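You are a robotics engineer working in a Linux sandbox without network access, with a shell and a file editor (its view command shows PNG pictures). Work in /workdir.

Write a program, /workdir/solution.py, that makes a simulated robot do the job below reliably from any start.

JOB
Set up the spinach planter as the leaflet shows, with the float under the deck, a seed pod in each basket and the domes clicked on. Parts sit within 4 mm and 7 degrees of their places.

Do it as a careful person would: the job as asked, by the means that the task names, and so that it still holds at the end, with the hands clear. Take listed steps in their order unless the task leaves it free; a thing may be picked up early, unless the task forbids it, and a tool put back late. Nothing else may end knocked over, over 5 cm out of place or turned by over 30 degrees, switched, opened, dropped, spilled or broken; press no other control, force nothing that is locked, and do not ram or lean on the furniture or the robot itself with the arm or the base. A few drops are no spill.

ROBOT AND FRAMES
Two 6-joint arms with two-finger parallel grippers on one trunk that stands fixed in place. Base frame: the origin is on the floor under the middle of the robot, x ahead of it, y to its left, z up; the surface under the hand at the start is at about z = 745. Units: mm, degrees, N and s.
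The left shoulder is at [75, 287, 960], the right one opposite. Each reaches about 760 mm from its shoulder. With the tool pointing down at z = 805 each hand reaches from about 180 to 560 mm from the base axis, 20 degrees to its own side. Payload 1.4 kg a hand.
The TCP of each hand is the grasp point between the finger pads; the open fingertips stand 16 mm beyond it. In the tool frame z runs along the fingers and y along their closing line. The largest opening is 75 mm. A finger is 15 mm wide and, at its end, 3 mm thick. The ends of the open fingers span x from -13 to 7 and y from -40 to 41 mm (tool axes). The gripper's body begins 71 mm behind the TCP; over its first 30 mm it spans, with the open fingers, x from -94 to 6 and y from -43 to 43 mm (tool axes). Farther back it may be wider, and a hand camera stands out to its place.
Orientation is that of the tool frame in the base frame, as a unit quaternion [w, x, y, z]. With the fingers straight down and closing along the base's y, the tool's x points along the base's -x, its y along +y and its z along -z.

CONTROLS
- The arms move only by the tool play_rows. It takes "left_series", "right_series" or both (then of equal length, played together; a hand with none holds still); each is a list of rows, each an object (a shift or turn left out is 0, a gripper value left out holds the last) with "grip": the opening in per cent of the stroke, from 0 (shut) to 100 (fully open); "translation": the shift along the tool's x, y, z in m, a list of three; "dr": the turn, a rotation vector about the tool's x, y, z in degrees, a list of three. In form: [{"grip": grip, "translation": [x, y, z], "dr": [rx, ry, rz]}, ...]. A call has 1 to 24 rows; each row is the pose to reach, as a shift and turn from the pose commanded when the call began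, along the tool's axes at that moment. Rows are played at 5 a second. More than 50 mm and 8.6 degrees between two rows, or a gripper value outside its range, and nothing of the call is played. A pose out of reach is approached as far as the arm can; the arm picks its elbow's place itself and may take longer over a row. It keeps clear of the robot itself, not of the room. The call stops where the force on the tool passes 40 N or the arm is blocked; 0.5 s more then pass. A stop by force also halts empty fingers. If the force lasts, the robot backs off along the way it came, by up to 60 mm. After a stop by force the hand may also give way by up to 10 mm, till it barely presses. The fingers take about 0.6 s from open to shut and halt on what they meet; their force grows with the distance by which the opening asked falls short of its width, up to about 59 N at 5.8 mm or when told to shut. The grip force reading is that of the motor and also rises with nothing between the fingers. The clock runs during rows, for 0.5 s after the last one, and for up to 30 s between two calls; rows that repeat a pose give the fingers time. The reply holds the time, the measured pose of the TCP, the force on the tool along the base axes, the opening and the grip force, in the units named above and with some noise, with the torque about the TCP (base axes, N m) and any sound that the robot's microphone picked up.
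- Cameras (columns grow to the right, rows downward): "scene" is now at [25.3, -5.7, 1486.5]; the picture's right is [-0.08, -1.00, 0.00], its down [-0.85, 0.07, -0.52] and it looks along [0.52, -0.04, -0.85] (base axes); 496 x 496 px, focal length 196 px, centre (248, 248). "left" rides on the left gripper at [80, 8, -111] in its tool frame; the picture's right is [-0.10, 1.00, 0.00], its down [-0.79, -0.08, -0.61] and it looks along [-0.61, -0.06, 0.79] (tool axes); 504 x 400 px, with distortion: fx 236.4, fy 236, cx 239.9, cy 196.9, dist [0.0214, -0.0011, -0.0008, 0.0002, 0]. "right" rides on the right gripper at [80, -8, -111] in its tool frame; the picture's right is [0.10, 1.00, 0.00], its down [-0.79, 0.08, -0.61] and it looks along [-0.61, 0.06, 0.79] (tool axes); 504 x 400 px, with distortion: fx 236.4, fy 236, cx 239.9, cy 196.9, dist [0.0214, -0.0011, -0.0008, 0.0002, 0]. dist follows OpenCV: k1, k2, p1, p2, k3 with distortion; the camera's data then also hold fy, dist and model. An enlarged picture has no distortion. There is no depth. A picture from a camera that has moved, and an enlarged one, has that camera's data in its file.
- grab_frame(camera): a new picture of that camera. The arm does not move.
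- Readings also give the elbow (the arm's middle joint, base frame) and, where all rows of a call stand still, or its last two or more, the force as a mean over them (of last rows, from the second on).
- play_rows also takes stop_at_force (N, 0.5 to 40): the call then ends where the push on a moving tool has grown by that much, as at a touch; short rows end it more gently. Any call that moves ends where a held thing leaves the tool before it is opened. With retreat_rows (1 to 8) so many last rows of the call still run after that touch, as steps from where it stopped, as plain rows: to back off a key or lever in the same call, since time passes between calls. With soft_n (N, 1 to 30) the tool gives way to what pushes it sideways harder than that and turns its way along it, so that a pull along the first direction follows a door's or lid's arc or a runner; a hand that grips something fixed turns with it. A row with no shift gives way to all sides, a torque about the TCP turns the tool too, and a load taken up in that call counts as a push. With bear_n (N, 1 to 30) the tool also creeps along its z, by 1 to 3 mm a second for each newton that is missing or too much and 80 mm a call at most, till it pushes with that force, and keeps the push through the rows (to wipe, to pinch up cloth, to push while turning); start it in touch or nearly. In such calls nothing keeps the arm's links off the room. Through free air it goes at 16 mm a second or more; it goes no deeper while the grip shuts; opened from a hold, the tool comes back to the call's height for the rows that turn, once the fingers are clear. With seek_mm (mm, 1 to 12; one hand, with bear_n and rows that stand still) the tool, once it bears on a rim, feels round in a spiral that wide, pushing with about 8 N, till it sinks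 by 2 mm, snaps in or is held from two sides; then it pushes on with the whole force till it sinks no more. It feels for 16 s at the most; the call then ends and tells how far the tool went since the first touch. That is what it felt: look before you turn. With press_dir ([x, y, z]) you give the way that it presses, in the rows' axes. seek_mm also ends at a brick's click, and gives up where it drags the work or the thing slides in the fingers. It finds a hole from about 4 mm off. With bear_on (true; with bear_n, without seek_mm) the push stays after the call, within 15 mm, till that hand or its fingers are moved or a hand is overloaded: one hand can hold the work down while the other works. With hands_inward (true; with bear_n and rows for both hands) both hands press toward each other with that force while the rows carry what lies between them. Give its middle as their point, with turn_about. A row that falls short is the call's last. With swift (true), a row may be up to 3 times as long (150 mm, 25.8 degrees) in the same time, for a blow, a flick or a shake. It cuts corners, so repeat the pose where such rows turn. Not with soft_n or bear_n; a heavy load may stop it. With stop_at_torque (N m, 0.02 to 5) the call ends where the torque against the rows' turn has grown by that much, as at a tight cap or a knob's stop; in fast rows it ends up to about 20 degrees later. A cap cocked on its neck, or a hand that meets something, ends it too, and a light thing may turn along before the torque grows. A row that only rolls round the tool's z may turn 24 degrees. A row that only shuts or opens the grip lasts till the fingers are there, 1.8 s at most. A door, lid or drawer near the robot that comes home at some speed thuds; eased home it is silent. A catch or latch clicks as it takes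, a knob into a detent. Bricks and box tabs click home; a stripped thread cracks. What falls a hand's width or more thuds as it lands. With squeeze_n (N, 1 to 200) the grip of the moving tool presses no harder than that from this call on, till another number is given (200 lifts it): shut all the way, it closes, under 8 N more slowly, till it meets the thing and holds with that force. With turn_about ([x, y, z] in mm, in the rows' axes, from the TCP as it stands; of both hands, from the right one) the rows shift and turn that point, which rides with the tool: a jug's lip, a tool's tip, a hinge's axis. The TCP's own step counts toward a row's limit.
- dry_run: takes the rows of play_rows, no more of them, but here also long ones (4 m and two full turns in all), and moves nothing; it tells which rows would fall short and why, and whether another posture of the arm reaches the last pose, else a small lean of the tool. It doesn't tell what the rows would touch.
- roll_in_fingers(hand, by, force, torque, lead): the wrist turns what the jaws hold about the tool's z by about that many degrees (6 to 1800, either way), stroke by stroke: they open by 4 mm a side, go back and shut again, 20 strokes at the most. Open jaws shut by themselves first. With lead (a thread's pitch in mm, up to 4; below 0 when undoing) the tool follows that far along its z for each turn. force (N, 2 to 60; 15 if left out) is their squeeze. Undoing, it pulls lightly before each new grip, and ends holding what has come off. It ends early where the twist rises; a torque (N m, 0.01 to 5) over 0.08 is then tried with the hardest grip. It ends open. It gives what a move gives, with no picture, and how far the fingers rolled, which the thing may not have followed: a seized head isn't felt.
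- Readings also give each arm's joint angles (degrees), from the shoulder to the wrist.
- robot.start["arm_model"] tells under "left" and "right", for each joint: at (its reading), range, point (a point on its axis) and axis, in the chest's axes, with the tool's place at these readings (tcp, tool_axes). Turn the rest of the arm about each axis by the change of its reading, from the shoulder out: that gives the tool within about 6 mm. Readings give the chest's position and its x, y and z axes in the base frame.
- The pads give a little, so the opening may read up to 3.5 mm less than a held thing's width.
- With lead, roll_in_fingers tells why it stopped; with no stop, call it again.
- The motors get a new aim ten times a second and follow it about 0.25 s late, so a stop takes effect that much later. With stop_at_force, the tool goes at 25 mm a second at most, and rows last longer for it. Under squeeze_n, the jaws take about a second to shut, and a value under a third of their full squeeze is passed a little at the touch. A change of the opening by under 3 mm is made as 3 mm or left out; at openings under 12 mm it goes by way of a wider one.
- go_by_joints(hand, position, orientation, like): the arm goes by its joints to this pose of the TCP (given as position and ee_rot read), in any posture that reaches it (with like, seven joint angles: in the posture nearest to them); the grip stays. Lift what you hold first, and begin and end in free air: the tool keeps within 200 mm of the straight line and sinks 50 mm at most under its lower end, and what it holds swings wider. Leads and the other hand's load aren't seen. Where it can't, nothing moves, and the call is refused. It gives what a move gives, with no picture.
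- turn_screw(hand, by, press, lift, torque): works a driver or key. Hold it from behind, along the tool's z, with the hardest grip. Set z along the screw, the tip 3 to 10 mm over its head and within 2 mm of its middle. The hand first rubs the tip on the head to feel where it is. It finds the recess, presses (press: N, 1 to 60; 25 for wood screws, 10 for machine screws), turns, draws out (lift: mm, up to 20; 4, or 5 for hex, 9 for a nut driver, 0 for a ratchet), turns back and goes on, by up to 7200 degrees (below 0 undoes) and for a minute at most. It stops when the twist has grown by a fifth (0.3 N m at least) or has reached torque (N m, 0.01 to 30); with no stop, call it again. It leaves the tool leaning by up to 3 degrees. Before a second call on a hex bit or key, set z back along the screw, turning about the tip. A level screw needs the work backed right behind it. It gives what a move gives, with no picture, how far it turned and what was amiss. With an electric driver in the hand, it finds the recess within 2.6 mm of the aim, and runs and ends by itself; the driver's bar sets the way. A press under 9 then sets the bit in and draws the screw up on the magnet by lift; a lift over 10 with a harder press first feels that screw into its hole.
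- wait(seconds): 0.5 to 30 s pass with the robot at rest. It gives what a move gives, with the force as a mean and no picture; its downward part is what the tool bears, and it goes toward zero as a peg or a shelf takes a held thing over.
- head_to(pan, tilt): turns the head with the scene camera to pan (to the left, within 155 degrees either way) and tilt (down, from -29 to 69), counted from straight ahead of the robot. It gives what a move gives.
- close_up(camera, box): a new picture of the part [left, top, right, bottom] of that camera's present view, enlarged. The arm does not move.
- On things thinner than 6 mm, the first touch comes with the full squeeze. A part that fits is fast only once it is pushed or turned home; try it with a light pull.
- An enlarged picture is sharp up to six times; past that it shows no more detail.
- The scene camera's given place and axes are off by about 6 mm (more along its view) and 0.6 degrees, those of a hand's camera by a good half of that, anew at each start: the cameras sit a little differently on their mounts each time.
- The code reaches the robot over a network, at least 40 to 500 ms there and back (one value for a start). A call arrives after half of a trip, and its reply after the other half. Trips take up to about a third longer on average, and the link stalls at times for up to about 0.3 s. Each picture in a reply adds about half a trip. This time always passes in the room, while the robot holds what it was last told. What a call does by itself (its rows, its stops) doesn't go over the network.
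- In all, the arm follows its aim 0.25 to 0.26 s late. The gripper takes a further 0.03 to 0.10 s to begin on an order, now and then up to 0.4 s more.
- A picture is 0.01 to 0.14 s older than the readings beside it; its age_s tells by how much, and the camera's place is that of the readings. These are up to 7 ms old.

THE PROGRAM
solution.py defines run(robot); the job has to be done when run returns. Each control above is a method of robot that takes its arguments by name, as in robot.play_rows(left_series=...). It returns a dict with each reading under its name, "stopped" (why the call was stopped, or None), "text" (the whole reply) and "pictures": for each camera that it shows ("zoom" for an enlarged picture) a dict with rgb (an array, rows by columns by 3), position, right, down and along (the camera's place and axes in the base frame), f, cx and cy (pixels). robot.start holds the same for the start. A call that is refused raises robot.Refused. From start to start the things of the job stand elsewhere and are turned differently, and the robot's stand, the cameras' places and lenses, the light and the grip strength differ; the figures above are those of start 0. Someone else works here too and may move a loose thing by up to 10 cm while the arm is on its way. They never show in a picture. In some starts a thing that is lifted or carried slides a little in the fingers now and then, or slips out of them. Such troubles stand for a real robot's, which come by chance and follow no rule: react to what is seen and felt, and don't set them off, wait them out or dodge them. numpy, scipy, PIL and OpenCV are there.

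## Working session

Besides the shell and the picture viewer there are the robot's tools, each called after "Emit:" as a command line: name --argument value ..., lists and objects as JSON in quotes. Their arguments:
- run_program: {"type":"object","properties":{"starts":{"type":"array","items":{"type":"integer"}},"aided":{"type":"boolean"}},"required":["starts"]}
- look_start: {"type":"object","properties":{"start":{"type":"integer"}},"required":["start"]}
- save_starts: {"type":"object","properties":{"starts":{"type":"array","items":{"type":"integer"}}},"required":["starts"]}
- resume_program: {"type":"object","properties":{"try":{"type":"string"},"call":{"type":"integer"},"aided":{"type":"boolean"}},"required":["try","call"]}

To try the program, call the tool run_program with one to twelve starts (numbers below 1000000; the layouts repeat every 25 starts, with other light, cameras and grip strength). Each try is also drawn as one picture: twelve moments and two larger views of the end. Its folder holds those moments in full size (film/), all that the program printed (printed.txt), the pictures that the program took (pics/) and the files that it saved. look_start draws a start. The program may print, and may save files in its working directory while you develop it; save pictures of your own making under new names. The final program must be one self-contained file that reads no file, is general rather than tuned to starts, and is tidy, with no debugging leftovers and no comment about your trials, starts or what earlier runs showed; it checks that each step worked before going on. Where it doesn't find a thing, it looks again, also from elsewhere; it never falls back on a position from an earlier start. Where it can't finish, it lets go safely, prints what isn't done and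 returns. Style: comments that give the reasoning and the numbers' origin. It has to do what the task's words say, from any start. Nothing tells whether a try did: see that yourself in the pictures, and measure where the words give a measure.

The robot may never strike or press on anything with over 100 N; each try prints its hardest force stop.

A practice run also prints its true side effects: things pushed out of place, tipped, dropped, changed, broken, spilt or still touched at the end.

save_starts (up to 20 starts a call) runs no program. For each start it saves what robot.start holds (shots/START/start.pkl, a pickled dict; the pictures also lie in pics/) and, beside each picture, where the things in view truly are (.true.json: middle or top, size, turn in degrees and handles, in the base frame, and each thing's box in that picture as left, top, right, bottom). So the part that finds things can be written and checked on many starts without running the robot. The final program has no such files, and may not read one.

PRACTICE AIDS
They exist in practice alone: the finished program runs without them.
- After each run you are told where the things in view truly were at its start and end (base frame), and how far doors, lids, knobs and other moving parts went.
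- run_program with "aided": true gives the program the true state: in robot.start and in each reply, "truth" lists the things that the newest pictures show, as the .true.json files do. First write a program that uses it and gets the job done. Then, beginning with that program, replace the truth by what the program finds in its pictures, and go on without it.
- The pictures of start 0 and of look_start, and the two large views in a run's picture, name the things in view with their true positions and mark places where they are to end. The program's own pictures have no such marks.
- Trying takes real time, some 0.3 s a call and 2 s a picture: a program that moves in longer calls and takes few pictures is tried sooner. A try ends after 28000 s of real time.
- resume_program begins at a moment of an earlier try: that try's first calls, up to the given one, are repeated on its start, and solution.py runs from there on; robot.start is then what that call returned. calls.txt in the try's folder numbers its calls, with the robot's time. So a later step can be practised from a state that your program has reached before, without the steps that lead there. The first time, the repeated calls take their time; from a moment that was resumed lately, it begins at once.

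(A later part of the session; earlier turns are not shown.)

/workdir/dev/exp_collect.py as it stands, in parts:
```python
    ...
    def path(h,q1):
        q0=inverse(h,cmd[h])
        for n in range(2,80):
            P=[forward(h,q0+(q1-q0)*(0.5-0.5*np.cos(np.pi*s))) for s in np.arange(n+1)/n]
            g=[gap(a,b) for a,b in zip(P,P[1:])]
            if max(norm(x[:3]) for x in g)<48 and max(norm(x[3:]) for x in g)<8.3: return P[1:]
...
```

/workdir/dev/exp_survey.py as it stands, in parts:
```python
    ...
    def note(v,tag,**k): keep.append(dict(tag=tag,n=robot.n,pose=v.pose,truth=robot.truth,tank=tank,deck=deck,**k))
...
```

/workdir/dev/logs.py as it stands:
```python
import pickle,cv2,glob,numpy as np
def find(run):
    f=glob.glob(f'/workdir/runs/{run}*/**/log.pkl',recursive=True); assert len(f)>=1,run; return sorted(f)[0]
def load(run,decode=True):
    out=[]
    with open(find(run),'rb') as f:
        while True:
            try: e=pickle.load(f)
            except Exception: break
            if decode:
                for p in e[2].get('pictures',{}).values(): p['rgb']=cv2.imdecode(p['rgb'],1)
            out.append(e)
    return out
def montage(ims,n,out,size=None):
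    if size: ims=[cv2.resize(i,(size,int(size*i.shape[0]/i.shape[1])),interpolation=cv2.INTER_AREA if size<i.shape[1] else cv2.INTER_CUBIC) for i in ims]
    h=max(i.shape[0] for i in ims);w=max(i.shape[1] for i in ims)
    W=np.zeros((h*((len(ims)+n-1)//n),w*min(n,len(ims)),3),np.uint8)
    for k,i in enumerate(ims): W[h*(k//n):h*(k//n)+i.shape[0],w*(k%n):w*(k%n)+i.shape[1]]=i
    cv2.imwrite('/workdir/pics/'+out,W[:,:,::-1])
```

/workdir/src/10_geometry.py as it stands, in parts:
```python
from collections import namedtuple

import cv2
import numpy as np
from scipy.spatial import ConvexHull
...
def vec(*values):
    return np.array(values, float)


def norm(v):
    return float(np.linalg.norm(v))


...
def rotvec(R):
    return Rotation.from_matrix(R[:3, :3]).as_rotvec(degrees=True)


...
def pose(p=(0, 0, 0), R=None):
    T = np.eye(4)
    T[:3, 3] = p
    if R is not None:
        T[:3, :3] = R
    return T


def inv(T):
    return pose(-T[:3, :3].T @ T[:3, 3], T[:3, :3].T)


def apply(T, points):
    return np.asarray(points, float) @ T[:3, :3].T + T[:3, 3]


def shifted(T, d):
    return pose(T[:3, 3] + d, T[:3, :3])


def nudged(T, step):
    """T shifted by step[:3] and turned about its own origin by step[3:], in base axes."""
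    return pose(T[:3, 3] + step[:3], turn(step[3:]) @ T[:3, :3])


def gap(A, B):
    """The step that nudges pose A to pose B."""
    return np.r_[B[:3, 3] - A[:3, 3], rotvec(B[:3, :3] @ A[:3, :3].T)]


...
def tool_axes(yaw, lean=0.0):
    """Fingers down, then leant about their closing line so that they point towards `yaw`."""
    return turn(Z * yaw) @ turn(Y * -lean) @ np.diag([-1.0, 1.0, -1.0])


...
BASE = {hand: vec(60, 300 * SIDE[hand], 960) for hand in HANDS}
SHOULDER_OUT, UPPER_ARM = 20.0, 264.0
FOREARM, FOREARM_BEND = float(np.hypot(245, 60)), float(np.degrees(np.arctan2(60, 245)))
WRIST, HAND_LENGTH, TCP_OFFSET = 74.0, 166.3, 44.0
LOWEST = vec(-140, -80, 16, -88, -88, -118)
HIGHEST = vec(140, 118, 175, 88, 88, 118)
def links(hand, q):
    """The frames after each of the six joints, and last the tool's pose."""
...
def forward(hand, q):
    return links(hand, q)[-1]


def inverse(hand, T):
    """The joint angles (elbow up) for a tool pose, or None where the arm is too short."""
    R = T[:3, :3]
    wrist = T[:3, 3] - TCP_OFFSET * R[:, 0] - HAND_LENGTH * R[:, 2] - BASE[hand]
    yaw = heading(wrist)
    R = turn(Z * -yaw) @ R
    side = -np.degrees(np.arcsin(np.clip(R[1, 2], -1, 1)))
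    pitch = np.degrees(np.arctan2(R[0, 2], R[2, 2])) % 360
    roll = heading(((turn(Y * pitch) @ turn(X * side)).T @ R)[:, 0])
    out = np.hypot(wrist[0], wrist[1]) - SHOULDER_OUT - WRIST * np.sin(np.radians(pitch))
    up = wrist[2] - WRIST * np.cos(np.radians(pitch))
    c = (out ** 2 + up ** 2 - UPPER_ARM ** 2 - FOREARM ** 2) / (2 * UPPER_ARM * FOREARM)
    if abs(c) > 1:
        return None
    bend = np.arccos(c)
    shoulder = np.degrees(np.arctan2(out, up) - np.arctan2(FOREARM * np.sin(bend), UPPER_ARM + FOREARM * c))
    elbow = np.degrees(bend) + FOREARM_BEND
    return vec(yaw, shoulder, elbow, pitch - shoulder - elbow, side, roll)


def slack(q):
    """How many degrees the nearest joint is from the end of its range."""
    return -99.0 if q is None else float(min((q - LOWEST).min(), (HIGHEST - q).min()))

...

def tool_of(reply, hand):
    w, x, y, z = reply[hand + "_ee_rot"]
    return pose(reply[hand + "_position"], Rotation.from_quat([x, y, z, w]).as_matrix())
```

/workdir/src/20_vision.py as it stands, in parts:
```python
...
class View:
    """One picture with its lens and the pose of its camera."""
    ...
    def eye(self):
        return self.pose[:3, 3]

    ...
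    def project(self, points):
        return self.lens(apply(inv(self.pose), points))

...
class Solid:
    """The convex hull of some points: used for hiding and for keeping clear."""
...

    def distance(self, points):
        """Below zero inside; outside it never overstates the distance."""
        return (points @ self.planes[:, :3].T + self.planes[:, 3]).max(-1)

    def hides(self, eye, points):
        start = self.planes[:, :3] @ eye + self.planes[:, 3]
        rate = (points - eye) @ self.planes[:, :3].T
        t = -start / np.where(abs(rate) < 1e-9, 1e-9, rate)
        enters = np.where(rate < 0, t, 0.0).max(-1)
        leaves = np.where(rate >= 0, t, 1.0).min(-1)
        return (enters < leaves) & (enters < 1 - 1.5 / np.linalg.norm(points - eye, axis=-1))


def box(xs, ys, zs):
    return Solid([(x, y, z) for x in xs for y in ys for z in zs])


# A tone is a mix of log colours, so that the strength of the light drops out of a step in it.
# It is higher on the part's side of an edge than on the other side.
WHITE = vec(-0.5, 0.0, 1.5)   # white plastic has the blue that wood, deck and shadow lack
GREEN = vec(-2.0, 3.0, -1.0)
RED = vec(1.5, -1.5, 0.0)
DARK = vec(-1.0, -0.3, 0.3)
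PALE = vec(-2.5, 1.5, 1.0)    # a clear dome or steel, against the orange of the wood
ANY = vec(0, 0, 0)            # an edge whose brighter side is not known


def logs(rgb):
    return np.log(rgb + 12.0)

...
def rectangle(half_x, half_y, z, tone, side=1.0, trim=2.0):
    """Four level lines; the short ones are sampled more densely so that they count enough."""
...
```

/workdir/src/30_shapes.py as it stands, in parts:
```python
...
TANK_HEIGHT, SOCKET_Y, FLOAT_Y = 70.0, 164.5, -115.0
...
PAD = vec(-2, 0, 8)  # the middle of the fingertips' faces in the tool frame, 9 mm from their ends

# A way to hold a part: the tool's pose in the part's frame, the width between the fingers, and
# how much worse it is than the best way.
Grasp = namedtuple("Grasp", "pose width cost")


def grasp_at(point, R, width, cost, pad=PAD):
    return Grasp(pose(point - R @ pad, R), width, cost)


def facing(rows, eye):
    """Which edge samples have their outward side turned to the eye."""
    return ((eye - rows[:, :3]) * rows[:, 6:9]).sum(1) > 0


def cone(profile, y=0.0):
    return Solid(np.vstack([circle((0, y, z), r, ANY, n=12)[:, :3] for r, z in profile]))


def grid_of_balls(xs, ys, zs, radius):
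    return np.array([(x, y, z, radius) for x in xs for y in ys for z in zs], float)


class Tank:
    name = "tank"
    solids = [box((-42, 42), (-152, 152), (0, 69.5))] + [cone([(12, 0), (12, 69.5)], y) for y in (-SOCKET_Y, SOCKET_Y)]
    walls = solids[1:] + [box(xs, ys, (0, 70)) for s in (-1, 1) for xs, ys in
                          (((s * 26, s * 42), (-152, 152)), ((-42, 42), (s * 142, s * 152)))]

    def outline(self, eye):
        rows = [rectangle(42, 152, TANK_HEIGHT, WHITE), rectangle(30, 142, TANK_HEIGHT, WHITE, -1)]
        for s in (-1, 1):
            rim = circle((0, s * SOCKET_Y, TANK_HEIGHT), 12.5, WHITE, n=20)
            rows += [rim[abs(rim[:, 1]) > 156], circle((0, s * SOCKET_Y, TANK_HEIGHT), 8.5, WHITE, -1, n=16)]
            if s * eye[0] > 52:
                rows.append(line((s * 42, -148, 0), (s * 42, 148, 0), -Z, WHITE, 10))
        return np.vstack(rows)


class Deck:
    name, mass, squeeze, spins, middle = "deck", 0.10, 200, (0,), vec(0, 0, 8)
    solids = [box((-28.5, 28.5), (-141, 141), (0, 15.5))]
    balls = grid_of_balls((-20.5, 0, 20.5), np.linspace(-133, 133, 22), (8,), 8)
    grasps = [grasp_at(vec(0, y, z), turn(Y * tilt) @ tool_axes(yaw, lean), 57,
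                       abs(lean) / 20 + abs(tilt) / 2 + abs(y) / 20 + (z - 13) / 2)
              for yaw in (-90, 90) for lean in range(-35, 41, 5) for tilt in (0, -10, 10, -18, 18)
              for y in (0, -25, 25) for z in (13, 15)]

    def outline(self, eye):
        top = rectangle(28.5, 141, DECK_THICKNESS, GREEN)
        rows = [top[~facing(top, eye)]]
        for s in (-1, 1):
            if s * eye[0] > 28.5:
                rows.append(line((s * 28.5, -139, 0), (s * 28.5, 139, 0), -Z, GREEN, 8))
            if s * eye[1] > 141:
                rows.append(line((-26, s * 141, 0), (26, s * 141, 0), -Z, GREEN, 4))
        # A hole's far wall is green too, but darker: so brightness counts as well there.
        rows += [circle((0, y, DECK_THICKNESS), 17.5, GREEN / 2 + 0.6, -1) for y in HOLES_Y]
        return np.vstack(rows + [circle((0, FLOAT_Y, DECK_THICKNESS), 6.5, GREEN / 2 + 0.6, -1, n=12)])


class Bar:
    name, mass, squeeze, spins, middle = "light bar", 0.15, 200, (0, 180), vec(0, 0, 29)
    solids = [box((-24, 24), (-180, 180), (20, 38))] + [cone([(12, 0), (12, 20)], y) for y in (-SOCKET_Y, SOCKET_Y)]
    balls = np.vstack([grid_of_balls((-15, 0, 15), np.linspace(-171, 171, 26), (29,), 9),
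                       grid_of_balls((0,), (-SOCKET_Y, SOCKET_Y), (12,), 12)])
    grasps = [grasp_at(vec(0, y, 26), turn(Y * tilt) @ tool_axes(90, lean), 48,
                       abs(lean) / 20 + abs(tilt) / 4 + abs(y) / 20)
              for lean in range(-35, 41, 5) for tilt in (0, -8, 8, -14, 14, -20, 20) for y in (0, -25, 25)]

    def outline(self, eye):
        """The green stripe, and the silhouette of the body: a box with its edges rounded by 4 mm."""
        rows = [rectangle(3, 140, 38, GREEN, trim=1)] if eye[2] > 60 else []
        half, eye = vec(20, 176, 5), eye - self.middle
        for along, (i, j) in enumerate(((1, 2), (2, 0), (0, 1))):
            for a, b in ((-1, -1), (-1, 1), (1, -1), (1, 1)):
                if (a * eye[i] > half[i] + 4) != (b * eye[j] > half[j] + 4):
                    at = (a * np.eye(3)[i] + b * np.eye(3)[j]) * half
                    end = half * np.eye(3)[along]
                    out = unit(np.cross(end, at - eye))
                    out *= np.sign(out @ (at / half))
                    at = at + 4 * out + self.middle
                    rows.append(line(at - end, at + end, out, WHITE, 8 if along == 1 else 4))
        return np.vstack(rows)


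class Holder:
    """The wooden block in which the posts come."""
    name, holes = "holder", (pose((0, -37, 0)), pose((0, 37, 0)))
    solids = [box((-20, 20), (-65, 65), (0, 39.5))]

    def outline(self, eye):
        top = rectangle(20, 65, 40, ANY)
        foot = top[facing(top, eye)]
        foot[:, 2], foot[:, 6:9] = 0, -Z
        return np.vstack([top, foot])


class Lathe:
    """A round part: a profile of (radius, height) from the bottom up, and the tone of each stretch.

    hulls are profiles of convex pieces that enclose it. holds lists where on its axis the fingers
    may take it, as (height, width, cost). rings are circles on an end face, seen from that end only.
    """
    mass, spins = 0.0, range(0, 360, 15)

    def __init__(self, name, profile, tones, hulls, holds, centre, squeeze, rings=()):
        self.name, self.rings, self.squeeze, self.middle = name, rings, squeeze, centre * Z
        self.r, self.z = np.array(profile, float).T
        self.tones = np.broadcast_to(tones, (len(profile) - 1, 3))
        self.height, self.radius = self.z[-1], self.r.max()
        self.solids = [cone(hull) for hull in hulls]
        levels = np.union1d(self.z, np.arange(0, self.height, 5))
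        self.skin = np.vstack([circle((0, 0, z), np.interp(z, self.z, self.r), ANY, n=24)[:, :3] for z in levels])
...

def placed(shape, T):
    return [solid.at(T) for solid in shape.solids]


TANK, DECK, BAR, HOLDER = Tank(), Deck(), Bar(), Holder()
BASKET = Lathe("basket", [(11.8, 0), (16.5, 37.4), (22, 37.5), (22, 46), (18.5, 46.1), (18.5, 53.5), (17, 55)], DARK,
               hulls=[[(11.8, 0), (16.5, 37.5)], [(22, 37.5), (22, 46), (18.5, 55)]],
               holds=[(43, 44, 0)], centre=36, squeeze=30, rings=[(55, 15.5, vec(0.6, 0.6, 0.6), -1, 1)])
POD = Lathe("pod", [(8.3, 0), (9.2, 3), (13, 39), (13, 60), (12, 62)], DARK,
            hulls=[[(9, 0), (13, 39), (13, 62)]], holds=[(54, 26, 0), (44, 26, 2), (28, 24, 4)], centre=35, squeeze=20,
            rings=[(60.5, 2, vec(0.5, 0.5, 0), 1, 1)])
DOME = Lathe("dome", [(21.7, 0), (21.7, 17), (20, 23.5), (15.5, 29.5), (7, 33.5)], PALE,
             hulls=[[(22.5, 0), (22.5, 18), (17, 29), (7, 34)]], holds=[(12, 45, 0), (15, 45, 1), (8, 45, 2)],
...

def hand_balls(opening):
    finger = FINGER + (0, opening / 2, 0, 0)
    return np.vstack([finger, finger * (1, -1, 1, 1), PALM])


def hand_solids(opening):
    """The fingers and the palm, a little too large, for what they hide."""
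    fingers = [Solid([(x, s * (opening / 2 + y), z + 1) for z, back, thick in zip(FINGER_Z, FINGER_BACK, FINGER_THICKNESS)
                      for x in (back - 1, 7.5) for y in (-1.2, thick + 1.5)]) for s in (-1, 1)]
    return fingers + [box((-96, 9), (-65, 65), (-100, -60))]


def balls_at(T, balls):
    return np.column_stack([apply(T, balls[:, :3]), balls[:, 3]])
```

```bash
cd /workdir && cut -c1-170 runs/007_start10/printed.txt | head -60; python3 - <<'E'
import sys; sys.path.insert(0,'dev')
from logs import *
L=load('011_start0',False)
for i in (46,63,64):
    print(L[i][0], {k:(v if k not in('left_series',) else len(v)) for k,v in L[i][1].items()}); print(L[i][2]['text'][:900]); print([k for k in L[i][2] if 'right' not in k])
E
```

```text
  e [ 0.18 -0.3  -0.26  0.03  0.21  0.21]
  e [ 0.01  0.33 -0.27  0.    0.07 -0.14]
  e [ 0.05  0.08  0.07 -0.31 -0.11  0.29]
  e [ 0.03  0.06 -0.31  0.38  0.51  0.29]
  e [-0.15  0.04 -0.26  0.32 -0.16 -0.37]
LEAD [3.73 1.37 1.45 1.38 1.17] [ 0.41 -0.74  0.81 -0.07  0.12  0.25]
  e [-0.05  0.13 -0.19 -0.21  0.08  0.1 ]
  e [-0.08 -0.25  0.2  -0.04 -0.09 -0.23]
  e [ 0.18 -0.17  0.15  0.08  0.25  0.33]
  e [-0.07 -0.21  0.2  -0.21  0.15 -0.03]
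  e [-0.1   0.05 -0.09 -0.2  -0.13 -0.14]
LEAD [1.86 1.1  1.25 1.11 1.29] [ 1.22  0.39  0.19  0.19 -0.12  0.07]
  e [ 0.23 -0.18 -0.15  0.07  0.32 -0.04]
  e [-0.07 -0.05 -0.18 -0.14  0.05 -0.05]
  e [-0.03 -0.03  0.35 -0.18  0.   -0.32]
  e [ 0.01 -0.02  0.05  0.48  0.02  0.1 ]
  e [-0.01  0.06 -0.02 -0.15 -0.22 -0.17]
LEAD [2.14 2.16 1.85 2.34 0.82] [ 0.25  0.76 -0.19  0.18  0.02  0.22]
  e [-0.03  0.15 -0.22  0.04 -0.18 -0.04]
LEAD [0.9  0.54 2.24 1.67 0.72] [ 0.41 -0.36  0.47  0.08 -0.04 -0.2 ]
  e [ 0.23 -0.01  0.41 -0.17  0.29  0.31]
LEAD [2.48 1.   2.37 2.3  0.45] [ 0.37 -0.22  0.13  0.16 -0.23 -0.21]
  e [-0.04 -0.26 -0.03 -0.3   0.11  0.12]
LEAD [2.73 1.98 0.82 2.13 2.57] [-2.54  0.36  0.16 -0.11  0.34  0.01]
  e [-0.02 -0.   -0.12 -0.07  0.09  0.02]
LEAD [1.22 1.13 1.07 2.03 2.52] [ 1.59 -0.66 -1.83  0.07 -0.18 -0.21]
DITHER 1.6 2 3.0 1.8 [ 0.1   0.25 -0.15 -0.24  0.14 -0.01]
DITHER 1.6 2 4.1 0.6 [ 0.03  0.04  0.01 -0.15  0.07 -0.03]
DITHER 1.6 2 3.7 0.8 [ 0.05  0.19 -0.12  0.08  0.09  0.32]
DITHER 1.6 4 1.0 0.9 [-0.1  -0.   -0.1  -0.02 -0.08  0.08]
DITHER 1.6 4 2.7 2.9 [ 0.09 -0.23  0.   -0.48  0.16 -0.11]
DITHER 1.6 4 3.0 0.6 [-0.06 -0.12  0.17 -0.23 -0.01 -0.2 ]
DITHER 2.5 2 4.8 3.0 [ 0.15  0.   -0.5   0.23  0.15  0.25]
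DITHER 2.5 2 3.0 0.7 [ 0.12 -0.08  0.01  0.01  0.17  0.25]
DITHER 2.5 2 2.4 1.5 [-0.13  0.07  0.09 -0.37 -0.02  0.  ]
DITHER 2.5 4 3.2 1.4 [-0.    0.   -0.02 -0.31 -0.04 -0.06]
DITHER 2.5 4 6.6 0.7 [-0.14 -0.15  0.23 -0.25 -0.13 -0.17]
DITHER 2.5 4 3.6 2.5 [-0.05  0.23 -0.15 -0.45 -0.   -0.15]
play_rows {'left_series': 6}
clock: 101.2
left_position: [472.7, -3.8, 815.2]
left_ee_rot: [0.213, 0.302, 0.927, -0.072]
left_force: [0.2, -0.5, 1.6]
left_wrist_torque: [0.07, 0.06, -0.04]
left_gripper_width: 0.0
left_gripper_force: 45.3
left_joint angles: [36.3, 46.5, 0.0, 78.4, 29.2, 89.9, 0.3]
left_elbow: [231.0, 175.1, 1142.1]
right_position: [89.7, -648.9, 1039.3]
right_ee_rot: [0.128, 0.666, 0.725, -0.119]
right_force: [-0.2, 2.0, -2.2]
right_wrist_torque: [-0.03, 0.04, -0.04]
right_gripper_width: 75.0
right_gripper_force: 0.1
right_joint angles: [-85.1, 9.5, 0.0, 80.6, 69.7, 90.1, 0.0]
right_elbow: [65.0, -363.1, 1219.9]
left joints allow a turn about the tool's z of: [120.0, -120.0]
chest position: [0.0, 0.1, 960.0]
chest axes: [[1.0, 0.0, 0.0], [0.0, 1.0, 0.0], [0.0, 0.0, 1.0]]
head pan, tilt: [-0.1, 58.0]
['stopped', 'text', 'clock', 'left_position', 'left_ee_rot', 'left_force', 'left_wrist_torque', 'left_gripper_width', 'left_gripper_force', 'left_joint angles', 'left_elbow', "left joints allow a turn about the tool's z of", 'chest position', 'chest axes', 'head pan, tilt', 'pictures']
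go_by_joints {'hand': 'left', 'position': [470.0941391200636, -2.542670285301355, 885.8372884990715], 'orientation': [np.float64(0.2065628528727962), np.float64(0.3015408145901261), np.float64(0.9282855904442421), np.float64(-0.06848932415318217)]}
clock: 125.9
left_position: [470.8, -1.1, 879.9]
left_ee_rot: [0.205, 0.302, 0.929, -0.067]
left_force: [0.4, 0.2, 0.8]
left_wrist_torque: [-0.03, -0.07, -0.01]
left_gripper_width: 0.0
left_gripper_force: 45.2
left_joint angles: [36.2, 42.7, 0.0, 69.7, 42.8, 89.9, 0.2]
left_elbow: [220.1, 181.9, 1153.9]
right_position: [89.8, -649.5, 1039.7]
right_ee_rot: [0.13, 0.666, 0.725, -0.119]
right_force: [0.0, 1.2, -1.2]
right_wrist_torque: [0.0, -0.02, 0.0]
right_gripper_width: 75.0
right_gripper_force: 0.1
right_joint angles: [-85.1, 9.5, 0.0, 80.4, 69.7, 90.0, 0.0]
right_elbow: [64.9, -363.9, 1220.0]
chest position: [0.0, 0.1, 960.0]
chest axes: [[1.0, 0.0, 0.0], [0.0, 1.0, 0.0], [0.0, 0.0, 1.0]]
head pan, tilt: [-0.1, 58.0]
['stopped', 'text', 'clock', 'left_position', 'left_ee_rot', 'left_force', 'left_wrist_torque', 'left_gripper_width', 'left_gripper_force', 'left_joint angles', 'left_elbow', 'chest position', 'chest axes', 'head pan, tilt', 'pictures']
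play_rows {'left_series': 4}
clock: 127.4
left_position: [370.5, 17.0, 885.0]
left_ee_rot: [0.2, 0.303, 0.93, -0.067]
left_force: [3.2, -1.7, 0.4]
left_wrist_torque: [0.06, 0.02, -0.07]
left_gripper_width: 0.0
left_gripper_force: 44.9
left_joint angles: [42.7, 22.9, 0.0, 99.7, 33.2, 92.5, 6.1]
left_elbow: [150.1, 216.9, 1203.1]
right_position: [89.7, -649.5, 1039.8]
right_ee_rot: [0.13, 0.666, 0.725, -0.119]
right_force: [0.0, 0.6, -0.5]
right_wrist_torque: [-0.01, 0.04, -0.02]
right_gripper_width: 75.0
right_gripper_force: 0.1
right_joint angles: [-85.1, 9.5, 0.0, 80.4, 69.8, 90.0, 0.0]
right_elbow: [64.9, -363.9, 1220.0]
left joints allow a turn about the tool's z of: [130.0, -110.0]
chest position: [0.0, 0.1, 960.0]
chest axes: [[1.0, 0.0, 0.0], [0.0, 1.0, 0.0], [0.0, 0.0, 1.0]]
head pan, tilt: [-0.1, 58.0]
['stopped', 'text', 'clock', 'left_position', 'left_ee_rot', 'left_force', 'left_wrist_torque', 'left_gripper_width', 'left_gripper_force', 'left_joint angles', 'left_elbow', "left joints allow a turn about the tool's z of", 'chest position', 'chest axes', 'head pan, tilt', 'pictures']
```

```bash
cd /workdir && python3 - <<'E'
import re
p='src/10_geometry.py'; s=open(p).read()
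a=s.index('def inverse(hand, T):'); b=s.index('def tool_of(')
s=s[:a]+'''def inverse(hand, T):
    """The joint angles (elbow up) for one tool pose or an array of them; NaN where the arm is too short."""
    wrist = T[..., :3, 3] - TCP_OFFSET * T[..., :3, 0] - HAND_LENGTH * T[..., :3, 2] - BASE[hand]
    yaw = np.arctan2(wrist[..., 1], wrist[..., 0])
    c, s = np.cos(yaw)[..., None], np.sin(yaw)[..., None]
    ahead, aside = c * T[..., 0, :3] + s * T[..., 1, :3], c * T[..., 1, :3] - s * T[..., 0, :3]
    pitch = np.arctan2(ahead[..., 2], T[..., 2, 2]) % (2 * np.pi)
    out = np.hypot(wrist[..., 0], wrist[..., 1]) - SHOULDER_OUT - WRIST * np.sin(pitch)
    up = wrist[..., 2] - WRIST * np.cos(pitch)
    c = (out ** 2 + up ** 2 - UPPER_ARM ** 2 - FOREARM ** 2) / (2 * UPPER_ARM * FOREARM)
    bend = np.arccos(np.where(abs(c) <= 1, c, np.nan))
    shoulder = np.arctan2(out, up) - np.arctan2(FOREARM * np.sin(bend), UPPER_ARM + FOREARM * c)
    elbow = bend + np.radians(FOREARM_BEND)
    side, roll = -np.arcsin(np.clip(aside[..., 2], -1, 1)), np.arctan2(aside[..., 0], aside[..., 1])
    return np.degrees(np.stack([yaw, shoulder, elbow, pitch - shoulder - elbow, side, roll], -1))


def slack(q):
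    """How many degrees the nearest joint is from the end of its range."""
    return np.nan_to_num(np.minimum(q - LOWEST, HIGHEST - q).min(-1), nan=-99.0)


'''+s[b:]
s=s.replace('''def shifted(T, d):
    return pose(T[:3, 3] + d, T[:3, :3])
''','''def shifted(T, d):
    T = T.copy()
    T[..., :3, 3] += d
    return T


def backed(T, mm):
    """A tool pose drawn back along its fingers."""
    return shifted(T, -mm * T[..., :3, 2])
''')
s=s.replace("from collections import namedtuple\n","from collections import namedtuple\nfrom functools import lru_cache\nfrom itertools import combinations, product\n")
open(p,'w').write(s)

p='src/20_vision.py'; s=open(p).read()
s=s.replace('''def box(xs, ys, zs):
    return Solid([(x, y, z) for x in xs for y in ys for z in zs])
''','''def box(xs, ys, zs):
    return Solid(list(product(xs, ys, zs)))


class Room:
    """Solids that are to be kept clear of. What moves among them is described by balls (x, y, z, radius)."""

    def __init__(self, solids):
        self.planes = np.float32(np.vstack([solid.planes for solid in solids]))
        self.firsts = np.cumsum([0] + [len(solid.planes) for solid in solids[:-1]])

    def gaps(self, balls):
        """For each solid, its distance from the nearest ball."""
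        heights = self.planes[:, :3] @ np.float32(balls[:, :3].T) + self.planes[:, 3:]
        return (np.maximum.reduceat(heights, self.firsts) - balls[:, 3]).min(1)
''')
a=s.index('    def distance(self, points):'); b=s.index('    def hides(self')
s=s[:a]+s[b:]
open(p,'w').write(s)
E
cat > src/40_arm.py <<'E'


# ---------------------------------------------------------------------------
# One arm: where its hand truly is, and how to bring it somewhere
# ---------------------------------------------------------------------------
FRICTION = vec(0.30, 0.65, 0.50, 0.38, 0.45, 0.42)  # degrees by which each joint stops short of its aim
BACKLASH = 0.15  # degrees by which the arm trails the base motor; gravity takes up the other joints' play
LEAD = FRICTION + vec(BACKLASH, 0, 0, 0, 0, 0)
STIFFNESS = np.radians(vec(80, 80, 80, 10, 10, 10))  # N m per degree between aim and angle, from force readings
# Rough link masses (frame, centre, kg); they only give the shape of the sag, whose size is fitted.
MASSES = ((1, (0, 0, 132), 1.47), (2, (-50, 0, 125), 1.0), (3, (0, 0, 40), 0.47), (4, (0, 0, 20), 0.4),
          (5, (5, 0, 70), 0.7))
# The errors that are fitted at each start, as (usual value, spread): six joint offsets, the base's
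# shift and tilt, the camera's shift and tilt on its mount, and the give of joints 2 to 5 per N m.
ERRORS = np.array([(0, 0.8), (0.6, 0.6), (0, 0.6), (0, 3), (0, 2), (0, 3),
                   (0, 15), (0, 12), (3, 5), (0, 0.3), (-0.7, 0.3), (0, 0.6),
                   (0, 4), (0, 4), (0, 4), (0, 0.35), (0, 0.35), (0, 0.35),
                   (0.03, 0.015), (0.005, 0.015), (0.3, 0.15), (0.5, 0.3)])
UNMODELLED = np.diag(vec(0.4, 0.4, 0.4, 0.05, 0.05, 0.05) ** 2)  # what that model leaves, mm and degrees
# The links as rows of balls: (frame, from, to, radius).
LINKS = ((1, (0, 0, 60), (0, 0, 264), 50), (2, (-60, 0, 30), (-60, 0, 245), 42), (3, (0, 0, 37), (0, 0, 74), 40))


class Trouble(Exception):
    """A step did not work; the message says what was seen or felt."""


def jacobian(hand, q):
    """Tool shift (mm) and turn (rad) per radian of each joint, and gravity's torque on each (N m)."""
    frames = links(hand, q)
    axes = np.array([f[:3, k] for f, k in zip(frames, (2, 1, 1, 1, 0, 2))])
    origins = np.array([f[:3, 3] for f in frames[:6]])
    torque = np.zeros(6)
    for k, centre, mass in MASSES:
        arm = apply(frames[k], centre) - origins[:k + 1]
        torque[:k + 1] += 9.81e-3 * mass * (axes[:k + 1, 1] * arm[:, 0] - axes[:k + 1, 0] * arm[:, 1])
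    return np.vstack([np.cross(axes, frames[6][:3, 3] - origins).T, axes.T]), torque


def take(robot, camera, whole, points, margin):
    """A camera's whole picture, or an enlarged one of the part that shows these points."""
    if points is None:
        return View(robot.grab_frame(camera=camera)["pictures"][camera])
    pixels = np.clip(whole.project(points), 0, whole.size)
    low, high = pixels.min(0) - margin, pixels.max(0) + margin
    size = whole.size * np.clip(((high - low) / whole.size).max(), 1 / 6, 0.98)  # sharp up to six times
    low = np.clip((low + high - size) / 2, 0, whole.size - size)
    reply = robot.close_up(camera=camera, box=[int(v) for v in np.r_[low, low + size]])
    return View(reply["pictures"]["zoom"])


class Arm:
    def __init__(self, robot, hand):
        self.robot, self.hand = robot, hand
        self.whole = View(robot.start["pictures"][hand])
        self.mount = inv(tool_of(robot.start, hand)) @ self.whole.given
        self.errors, self.covariance = ERRORS[:, 0].copy(), np.diag(ERRORS[:, 1] ** 2)
        self.sightings = []
        self.held = None                                    # a Thing, with its pose in the tool frame
        self.q = inverse(hand, tool_of(robot.start, hand))  # the motors' angles, as read
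        self.aim, self.aim_known = self.q.copy(), True      # and as last commanded
        self.load = np.zeros(6)                             # the share of the aim that bears a force
        self.base_angle = self.q[0]                         # the arm's side of the base joint's play
        self.read(robot.start)

    # -- the true pose ------------------------------------------------------
    def footing(self, errors):
        base = pose(BASE[self.hand])
        return nudged(base, errors[6:12]) @ inv(base)

    @staticmethod
    def sag(errors, torque):
        return np.r_[0, errors[18:22], 0] * torque + vec(0, 0, 0, 0.09, 0.09, 0) * np.tanh(torque / 0.05)

    def model(self, q, errors=None, torque=None):
        e = self.errors if errors is None else errors
        torque = jacobian(self.hand, q)[1] if torque is None else torque
        return self.footing(e) @ forward(self.hand, q + e[:6] + self.sag(e, torque))

    def camera(self, q, errors=None, torque=None):
        e = self.errors if errors is None else errors
        return self.model(q, e, torque) @ nudged(self.mount, e[12:18])

    @property
    def angles(self):
        return np.r_[self.base_angle, self.q[1:]]

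    @property
    def tool(self):
        return self.model(self.angles)

    def roughly(self, T):
        """The joint angles for one tool pose or many, but for the sag of about half a degree."""
        return inverse(self.hand, inv(self.footing(self.errors)) @ T) - self.errors[:6]

    def solve(self, T):
        """The joint angles that truly bring the tool to T."""
        q = self.roughly(T)
        if slack(q) < 0:
            raise Trouble(f"the {self.hand} hand cannot reach {T[:3, 3].round()}")
        return q - self.sag(self.errors, jacobian(self.hand, q)[1])

    def read(self, reply):
        self.reply, self.opening = reply, reply[self.hand + "_gripper_width"]
        self.moved_to(tool_of(reply, self.hand))

    def moved_to(self, T):
        q = inverse(self.hand, T)
        self.q = self.q if np.isnan(q).any() else q
        self.base_angle = float(np.clip(self.base_angle, self.q[0] - BACKLASH, self.q[0] + BACKLASH))

    def balls(self, q, opening, loaded=True):
        """The room that the arm, its hand and what it holds take up at these joint angles."""
        frames = self.footing(self.errors) @ np.array(links(self.hand, q + self.errors[:6]))
        balls = [balls_at(frames[6], hand_balls(round(opening)))]
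        balls += [balls_at(frames[k], np.linspace((*a, r), (*b, r), 5)) for k, a, b, r in LINKS]
        if loaded and self.held:
            balls.append(balls_at(frames[6] @ self.held.pose, self.held.shape.balls))
        return np.vstack(balls)

    def solids(self):
        """The same as solids, for the other arm to avoid and for what they hide from a camera."""
        frames = self.footing(self.errors) @ np.array(links(self.hand, self.angles + self.errors[:6]))
        solids = [box((a[0] - r, a[0] + r), (-r, r), (a[2] - r, b[2] + r)).at(frames[k]) for k, a, b, r in LINKS]
        return solids + [s.at(self.tool) for s in hand_solids(self.opening) + HAND_BACK]

    # -- the hand camera and the calibration --------------------------------
    def look(self, points=None, margin=25):
        """A picture from the hand camera; enlarged round the given base-frame points, if any."""
        self.whole.pose = self.camera(self.angles)
        view = take(self.robot, self.hand, self.whole, points, margin)
        self.moved_to(view.given @ inv(self.mount))
        view.pose, view.angles = self.camera(self.angles), self.angles
        view.fingers = [s.at(self.tool) for s in hand_solids(self.opening)]
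        return view

    def learn(self, view, fit, truth):
        """Refit the arm's errors, given that a thing that stands at `truth` appeared at fit.pose."""
        weight = fit.seen @ np.linalg.inv(np.eye(6) + UNMODELLED @ fit.seen)
        self.sightings.append((view.angles, view.pose, fit.pose, truth, weight))
        for _ in range(2):
            H = np.diag(ERRORS[:, 1] ** -2.0)
            g = H @ (ERRORS[:, 0] - self.errors)
            for q, assumed, seen, true, weight in self.sightings:
                J, expected = self.sensitivity(q, assumed, true)
                miss = gap(expected, seen)
                weight = weight / (1 + miss @ weight @ miss / 400 * (len(self.sightings) > 4))
                H, g = H + J.T @ weight @ J, g + J.T @ weight @ miss
            self.covariance = np.linalg.inv(H)
            self.errors = self.errors + self.covariance @ g

    def sensitivity(self, q, assumed, true):
        """How a thing's apparent pose changes with each error, and that apparent pose."""
        torque = jacobian(self.hand, q)[1]
        appears = [assumed @ inv(self.camera(q, self.errors + d, torque)) @ true
                   for d in np.vstack([np.zeros(len(ERRORS)), 0.01 * np.eye(len(ERRORS))])]
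        return np.column_stack([gap(appears[0], T) for T in appears[1:]]) / 0.01, appears[0]

    def doubt(self, q, T):
        """The covariance of the apparent pose of a thing at T, seen from joint angles q."""
        J = self.sensitivity(q, self.camera(q), T)[0]
        return J @ self.covariance @ J.T + UNMODELLED

    # -- moving -------------------------------------------------------------
    def play(self, aims, grip=None, **options):
        """Play joint aims as rows, five a second; a step that is too long for one row gets several."""
        rows = [self.aim]
        for q in aims:
            step = gap(forward(self.hand, rows[-1]), forward(self.hand, q))
            rows += list(np.linspace(rows[-1], q, 2 + int(max(norm(step[:3]) / 47, norm(step[3:]) / 8)))[1:])
        for first in range(1, len(rows), 24):
            start, series, motor = inv(forward(self.hand, self.aim)), [], self.q[0]
            for self.aim in rows[first:first + 24]:
                D = start @ forward(self.hand, self.aim)
                series.append({"translation": (D[:3, 3] / 1000).tolist(), "dr": rotvec(D).tolist()})
                if grip is not None:
                    series[-1]["grip"] = float(np.clip(grip / 0.75, 0, 100))
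                motor = np.clip(motor, self.aim[0] - FRICTION[0], self.aim[0] + FRICTION[0])
                self.base_angle = np.clip(self.base_angle, motor - BACKLASH, motor + BACKLASH)
            self.read(self.robot.play_rows(**{self.hand + "_series": series}, **options))
            if self.reply["stopped"]:
                self.aim, self.aim_known, self.load = self.q.copy(), False, np.zeros(6)
                raise Trouble(f"the {self.hand} arm was stopped: {self.reply['stopped']}")

    def take_aim(self):
        """Rows count from the commanded pose, which a stop leaves unknown; an absolute move sets it anew."""
        T = forward(self.hand, self.q)
        x, y, z, w = Rotation.from_matrix(T[:3, :3]).as_quat().tolist()
        self.aim, self.aim_known, self.load = self.q.copy(), True, np.zeros(6)
        self.read(self.robot.go_by_joints(hand=self.hand, position=T[:3, 3].tolist(), orientation=[w, x, y, z],
                                          like=self.reply[self.hand + "_joint angles"]))

    def leverage(self, q, point):
        """The shift (mm) and turn (degrees) of a point in the tool frame, per degree of each joint."""
        J = jacobian(self.hand, q)[0]
        return np.vstack([np.radians(J[:3] + np.cross(J[3:].T, forward(self.hand, q)[:3, :3] @ point).T), J[3:]])

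    def bearing(self, q, push):
        """What the soft joints' aim needs on top, to carry the load and to push down with `push` N."""
        point, weight = (apply(self.held.pose, self.held.shape.middle), 9.81 * self.held.shape.mass) if self.held else (PAD, 0)
        return np.degrees(self.leverage(q, point)[2]) / 1000 * (weight - push) / STIFFNESS

    def follow(self, path, grip=None, push=0.0, rest=1, extra=0.0):
        """Bring the joints along a path, each aimed ahead of its motion by what friction costs it."""
        aims, at, way = [], self.angles, np.clip((self.aim - self.load - self.angles) / LEAD, -1, 1)
        for q, force in zip(path, np.broadcast_to(push, len(path))):
            moving = abs(q - at) > 0.1
            way, at = np.where(moving, np.sign(q - at), way), np.where(moving, q, at)
            self.load = self.bearing(q, force)
            aims.append(at + way * (LEAD + extra * moving) + self.load)
        self.play(aims + aims[-1:] * rest, grip)

    def paced(self, corners, speed):
        """Rows along straight lines in joint space, easing in and out; speed in mm a row."""
        corners = np.array(corners)
        fine = np.vstack([np.linspace(a, b, 2 + int(abs(b - a).max() / 8)) for a, b in zip(corners, corners[1:])])
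        tools = np.array([forward(self.hand, q)[:3, 3] for q in fine])
        # A row may turn by 8.6 degrees and shift by 50 mm, so a degree counts as 6 mm.
        steps = np.maximum(np.linalg.norm(np.diff(tools, axis=0), axis=1), 6 * abs(np.diff(fine, axis=0)).max(1))
        length = np.r_[0, np.cumsum(steps)]
        n = int(length[-1] / speed) + 2
        rate = np.minimum(1.0, np.minimum(np.arange(n) + 1, n - np.arange(n)) / 2)
        at = np.cumsum(rate) / rate.sum() * length[-1]
        return list(np.column_stack([np.interp(at, length, fine[:, j]) for j in range(6)]))

    def straight(self, A, B, speed):
        """The joint path that takes the tool straight from A to B, slowing down at the end."""
        step = gap(A, B)
        n = int(max(norm(step[:3]), 3 * norm(step[3:])) / speed) + 1
        return [self.solve(nudged(A, step * s)) for s in np.r_[np.arange(1, n), n - 0.4, n] / n]

    def glide(self, *poses, speed=12.0, **options):
        poses = (self.tool,) + poses
        self.follow(sum((self.straight(A, B, speed) for A, B in zip(poses, poses[1:])), []), **options)

    def settle(self, T, point, tolerance, tries=6):
        """Nudge joints till a point of the tool frame is where T has it, within six tolerances.

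        A joint sticks till it jumps by a quarter of a degree, and lands to 0.17 degrees. So as few
        as will do are moved, and one that has stuck is aimed farther ahead the next time.
        """
        extra = np.zeros(6)
        for _ in range(tries):
            miss = gap(self.tool @ pose(point), T @ pose(point)) / tolerance
            if norm(miss) < 1:
                return
            J, options, before = self.leverage(self.q, point) / tolerance[:, None], [], self.angles
            for joints in (list(c) for n in range(1, 7) for c in combinations(range(6), n)):
                step = np.zeros(6)
                step[joints] = np.linalg.solve(J[:, joints].T @ J[:, joints] + 0.05 * np.eye(len(joints)), J[:, joints].T @ miss)
                step = np.sign(step) * np.maximum(abs(step), 0.25)
                options.append((norm(miss - J @ step) ** 2 + (0.17 * norm(J[:, joints])) ** 2, step))
            step = min(options, key=lambda option: option[0])[1]
            self.follow([before + step], rest=0, extra=extra)
            extra = np.where((step != 0) & (abs(self.angles - before) < 0.08), extra + 0.15, 0.0)
            note("settle", miss * tolerance, step, self.angles - before)  # dev

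    def grip(self, opening, **options):
        self.play([self.aim] * 3, opening, **options)
E
python3 - <<'E'
p='/workdir/src/30_shapes.py'; s=open(p).read()
a=s.index('# A way to hold a part'); b=s.index('def facing(')
s=s[:a]+'''# A way to hold a part: the tool's pose in the part's frame, the width between the fingers, and
# how much worse it is than the best way.
Grasp = namedtuple("Grasp", "pose width cost")


def grasp_at(point, R, width, cost, pad=PAD):
    return Grasp(pose(point - R @ pad, R), width, cost)


'''+s[b:]
a=s.index('    name, mass, squeeze, spins, middle = "deck"'); b=s.index('    def outline(self, eye):\n        top = rectangle(28.5')
s=s[:a]+'''    name, mass, squeeze, middle, spins, rolls = "deck", 0.10, 200, vec(0, 0, 8), (0,), (0, -8, 8)
    solids = [box((-28.5, 28.5), (-141, 141), (0, 15.5))]
    balls = grid_of_balls((-20.5, 0, 20.5), np.linspace(-133, 133, 22), (8,), 8)
    # The fingertips take only the upper half, so that the lower half can go into the tank.
    grasps = [grasp_at(vec(0, y, 16), tool_axes(yaw, lean), 57, abs(lean) / 30 + abs(y) / 20)
              for yaw in (-90, 90) for lean in range(-35, 41, 5) for y in (0, -25, 25)]

'''+s[b:]
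a=s.index('    name, mass, squeeze, spins, middle = "light bar"'); b=s.index('    def outline(self, eye):\n        """The green stripe')
s=s[:a]+'''    name, mass, squeeze, middle, spins = "light bar", 0.15, 200, vec(0, 0, 29), (0, 180)
    rolls = (0, -8, 8, -14, 14, -20, 20)  # far off, the hand has to lean; the bar then rolls flat against the pads
    solids = [box((-24, 24), (-180, 180), (20, 38))] + [cone([(12, 0), (12, 20)], y) for y in (-SOCKET_Y, SOCKET_Y)]
    balls = np.vstack([grid_of_balls((-15, 0, 15), np.linspace(-171, 171, 26), (29,), 9),
                       grid_of_balls((0,), (-SOCKET_Y, SOCKET_Y), (12,), 12)])
    grasps = [grasp_at(vec(0, y, 26), tool_axes(90, lean), 48, abs(lean) / 30 + abs(y) / 20)
              for lean in range(-35, 41, 5) for y in (0, -25, 25)]

'''+s[b:]
s=s.replace("    mass, spins = 0.0, range(0, 360, 15)\n","    mass, spins, rolls = 0.0, range(0, 360, 15), (0,)\n")
s=s.replace('''    walls = solids[1:] + [box(xs, ys, (0, 70)) for s in (-1, 1) for xs, ys in
                          (((s * 26, s * 42), (-152, 152)), ((-42, 42), (s * 142, s * 152)))]
''','''    walls = solids[1:] + [box(xs, ys, (0, 69.5)) for s in (-1, 1) for xs, ys in
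                          (((s * 30, s * 42), (-152, 152)), ((-42, 42), (s * 142, s * 152)))]
''')
s=s.replace('''def placed(shape, T):
    return [solid.at(T) for solid in shape.solids]
''','''def placed(shape, T):
    return [solid.at(T) for solid in shape.solids]


class Thing:
    def __init__(self, shape, T):
        self.shape, self.pose, self.solids, self.middle = shape, T, placed(shape, T), apply(T, shape.middle)

    @property
    def points(self):
        return np.vstack([solid.points for solid in self.solids])
''')
s=s.replace('    name = "tank"\n','    name, middle = "tank", vec(0, 0, 35)\n')
s=s.replace('    name, holes = "holder", (pose((0, -37, 0)), pose((0, 37, 0)))\n','    name, middle, holes = "holder", vec(0, 0, 20), (pose((0, -37, 0)), pose((0, 37, 0)))\n')
s=s.replace('''

def hand_balls(opening):''','''HAND_BACK = [box((-104, -8), (-36, 36), (-200, -100)), box((-8, 108), (-24, 24), (-142, -100))]


@lru_cache
def hand_balls(opening):''')
open(p,'w').write(s)
E
```

```text
(no output)
```

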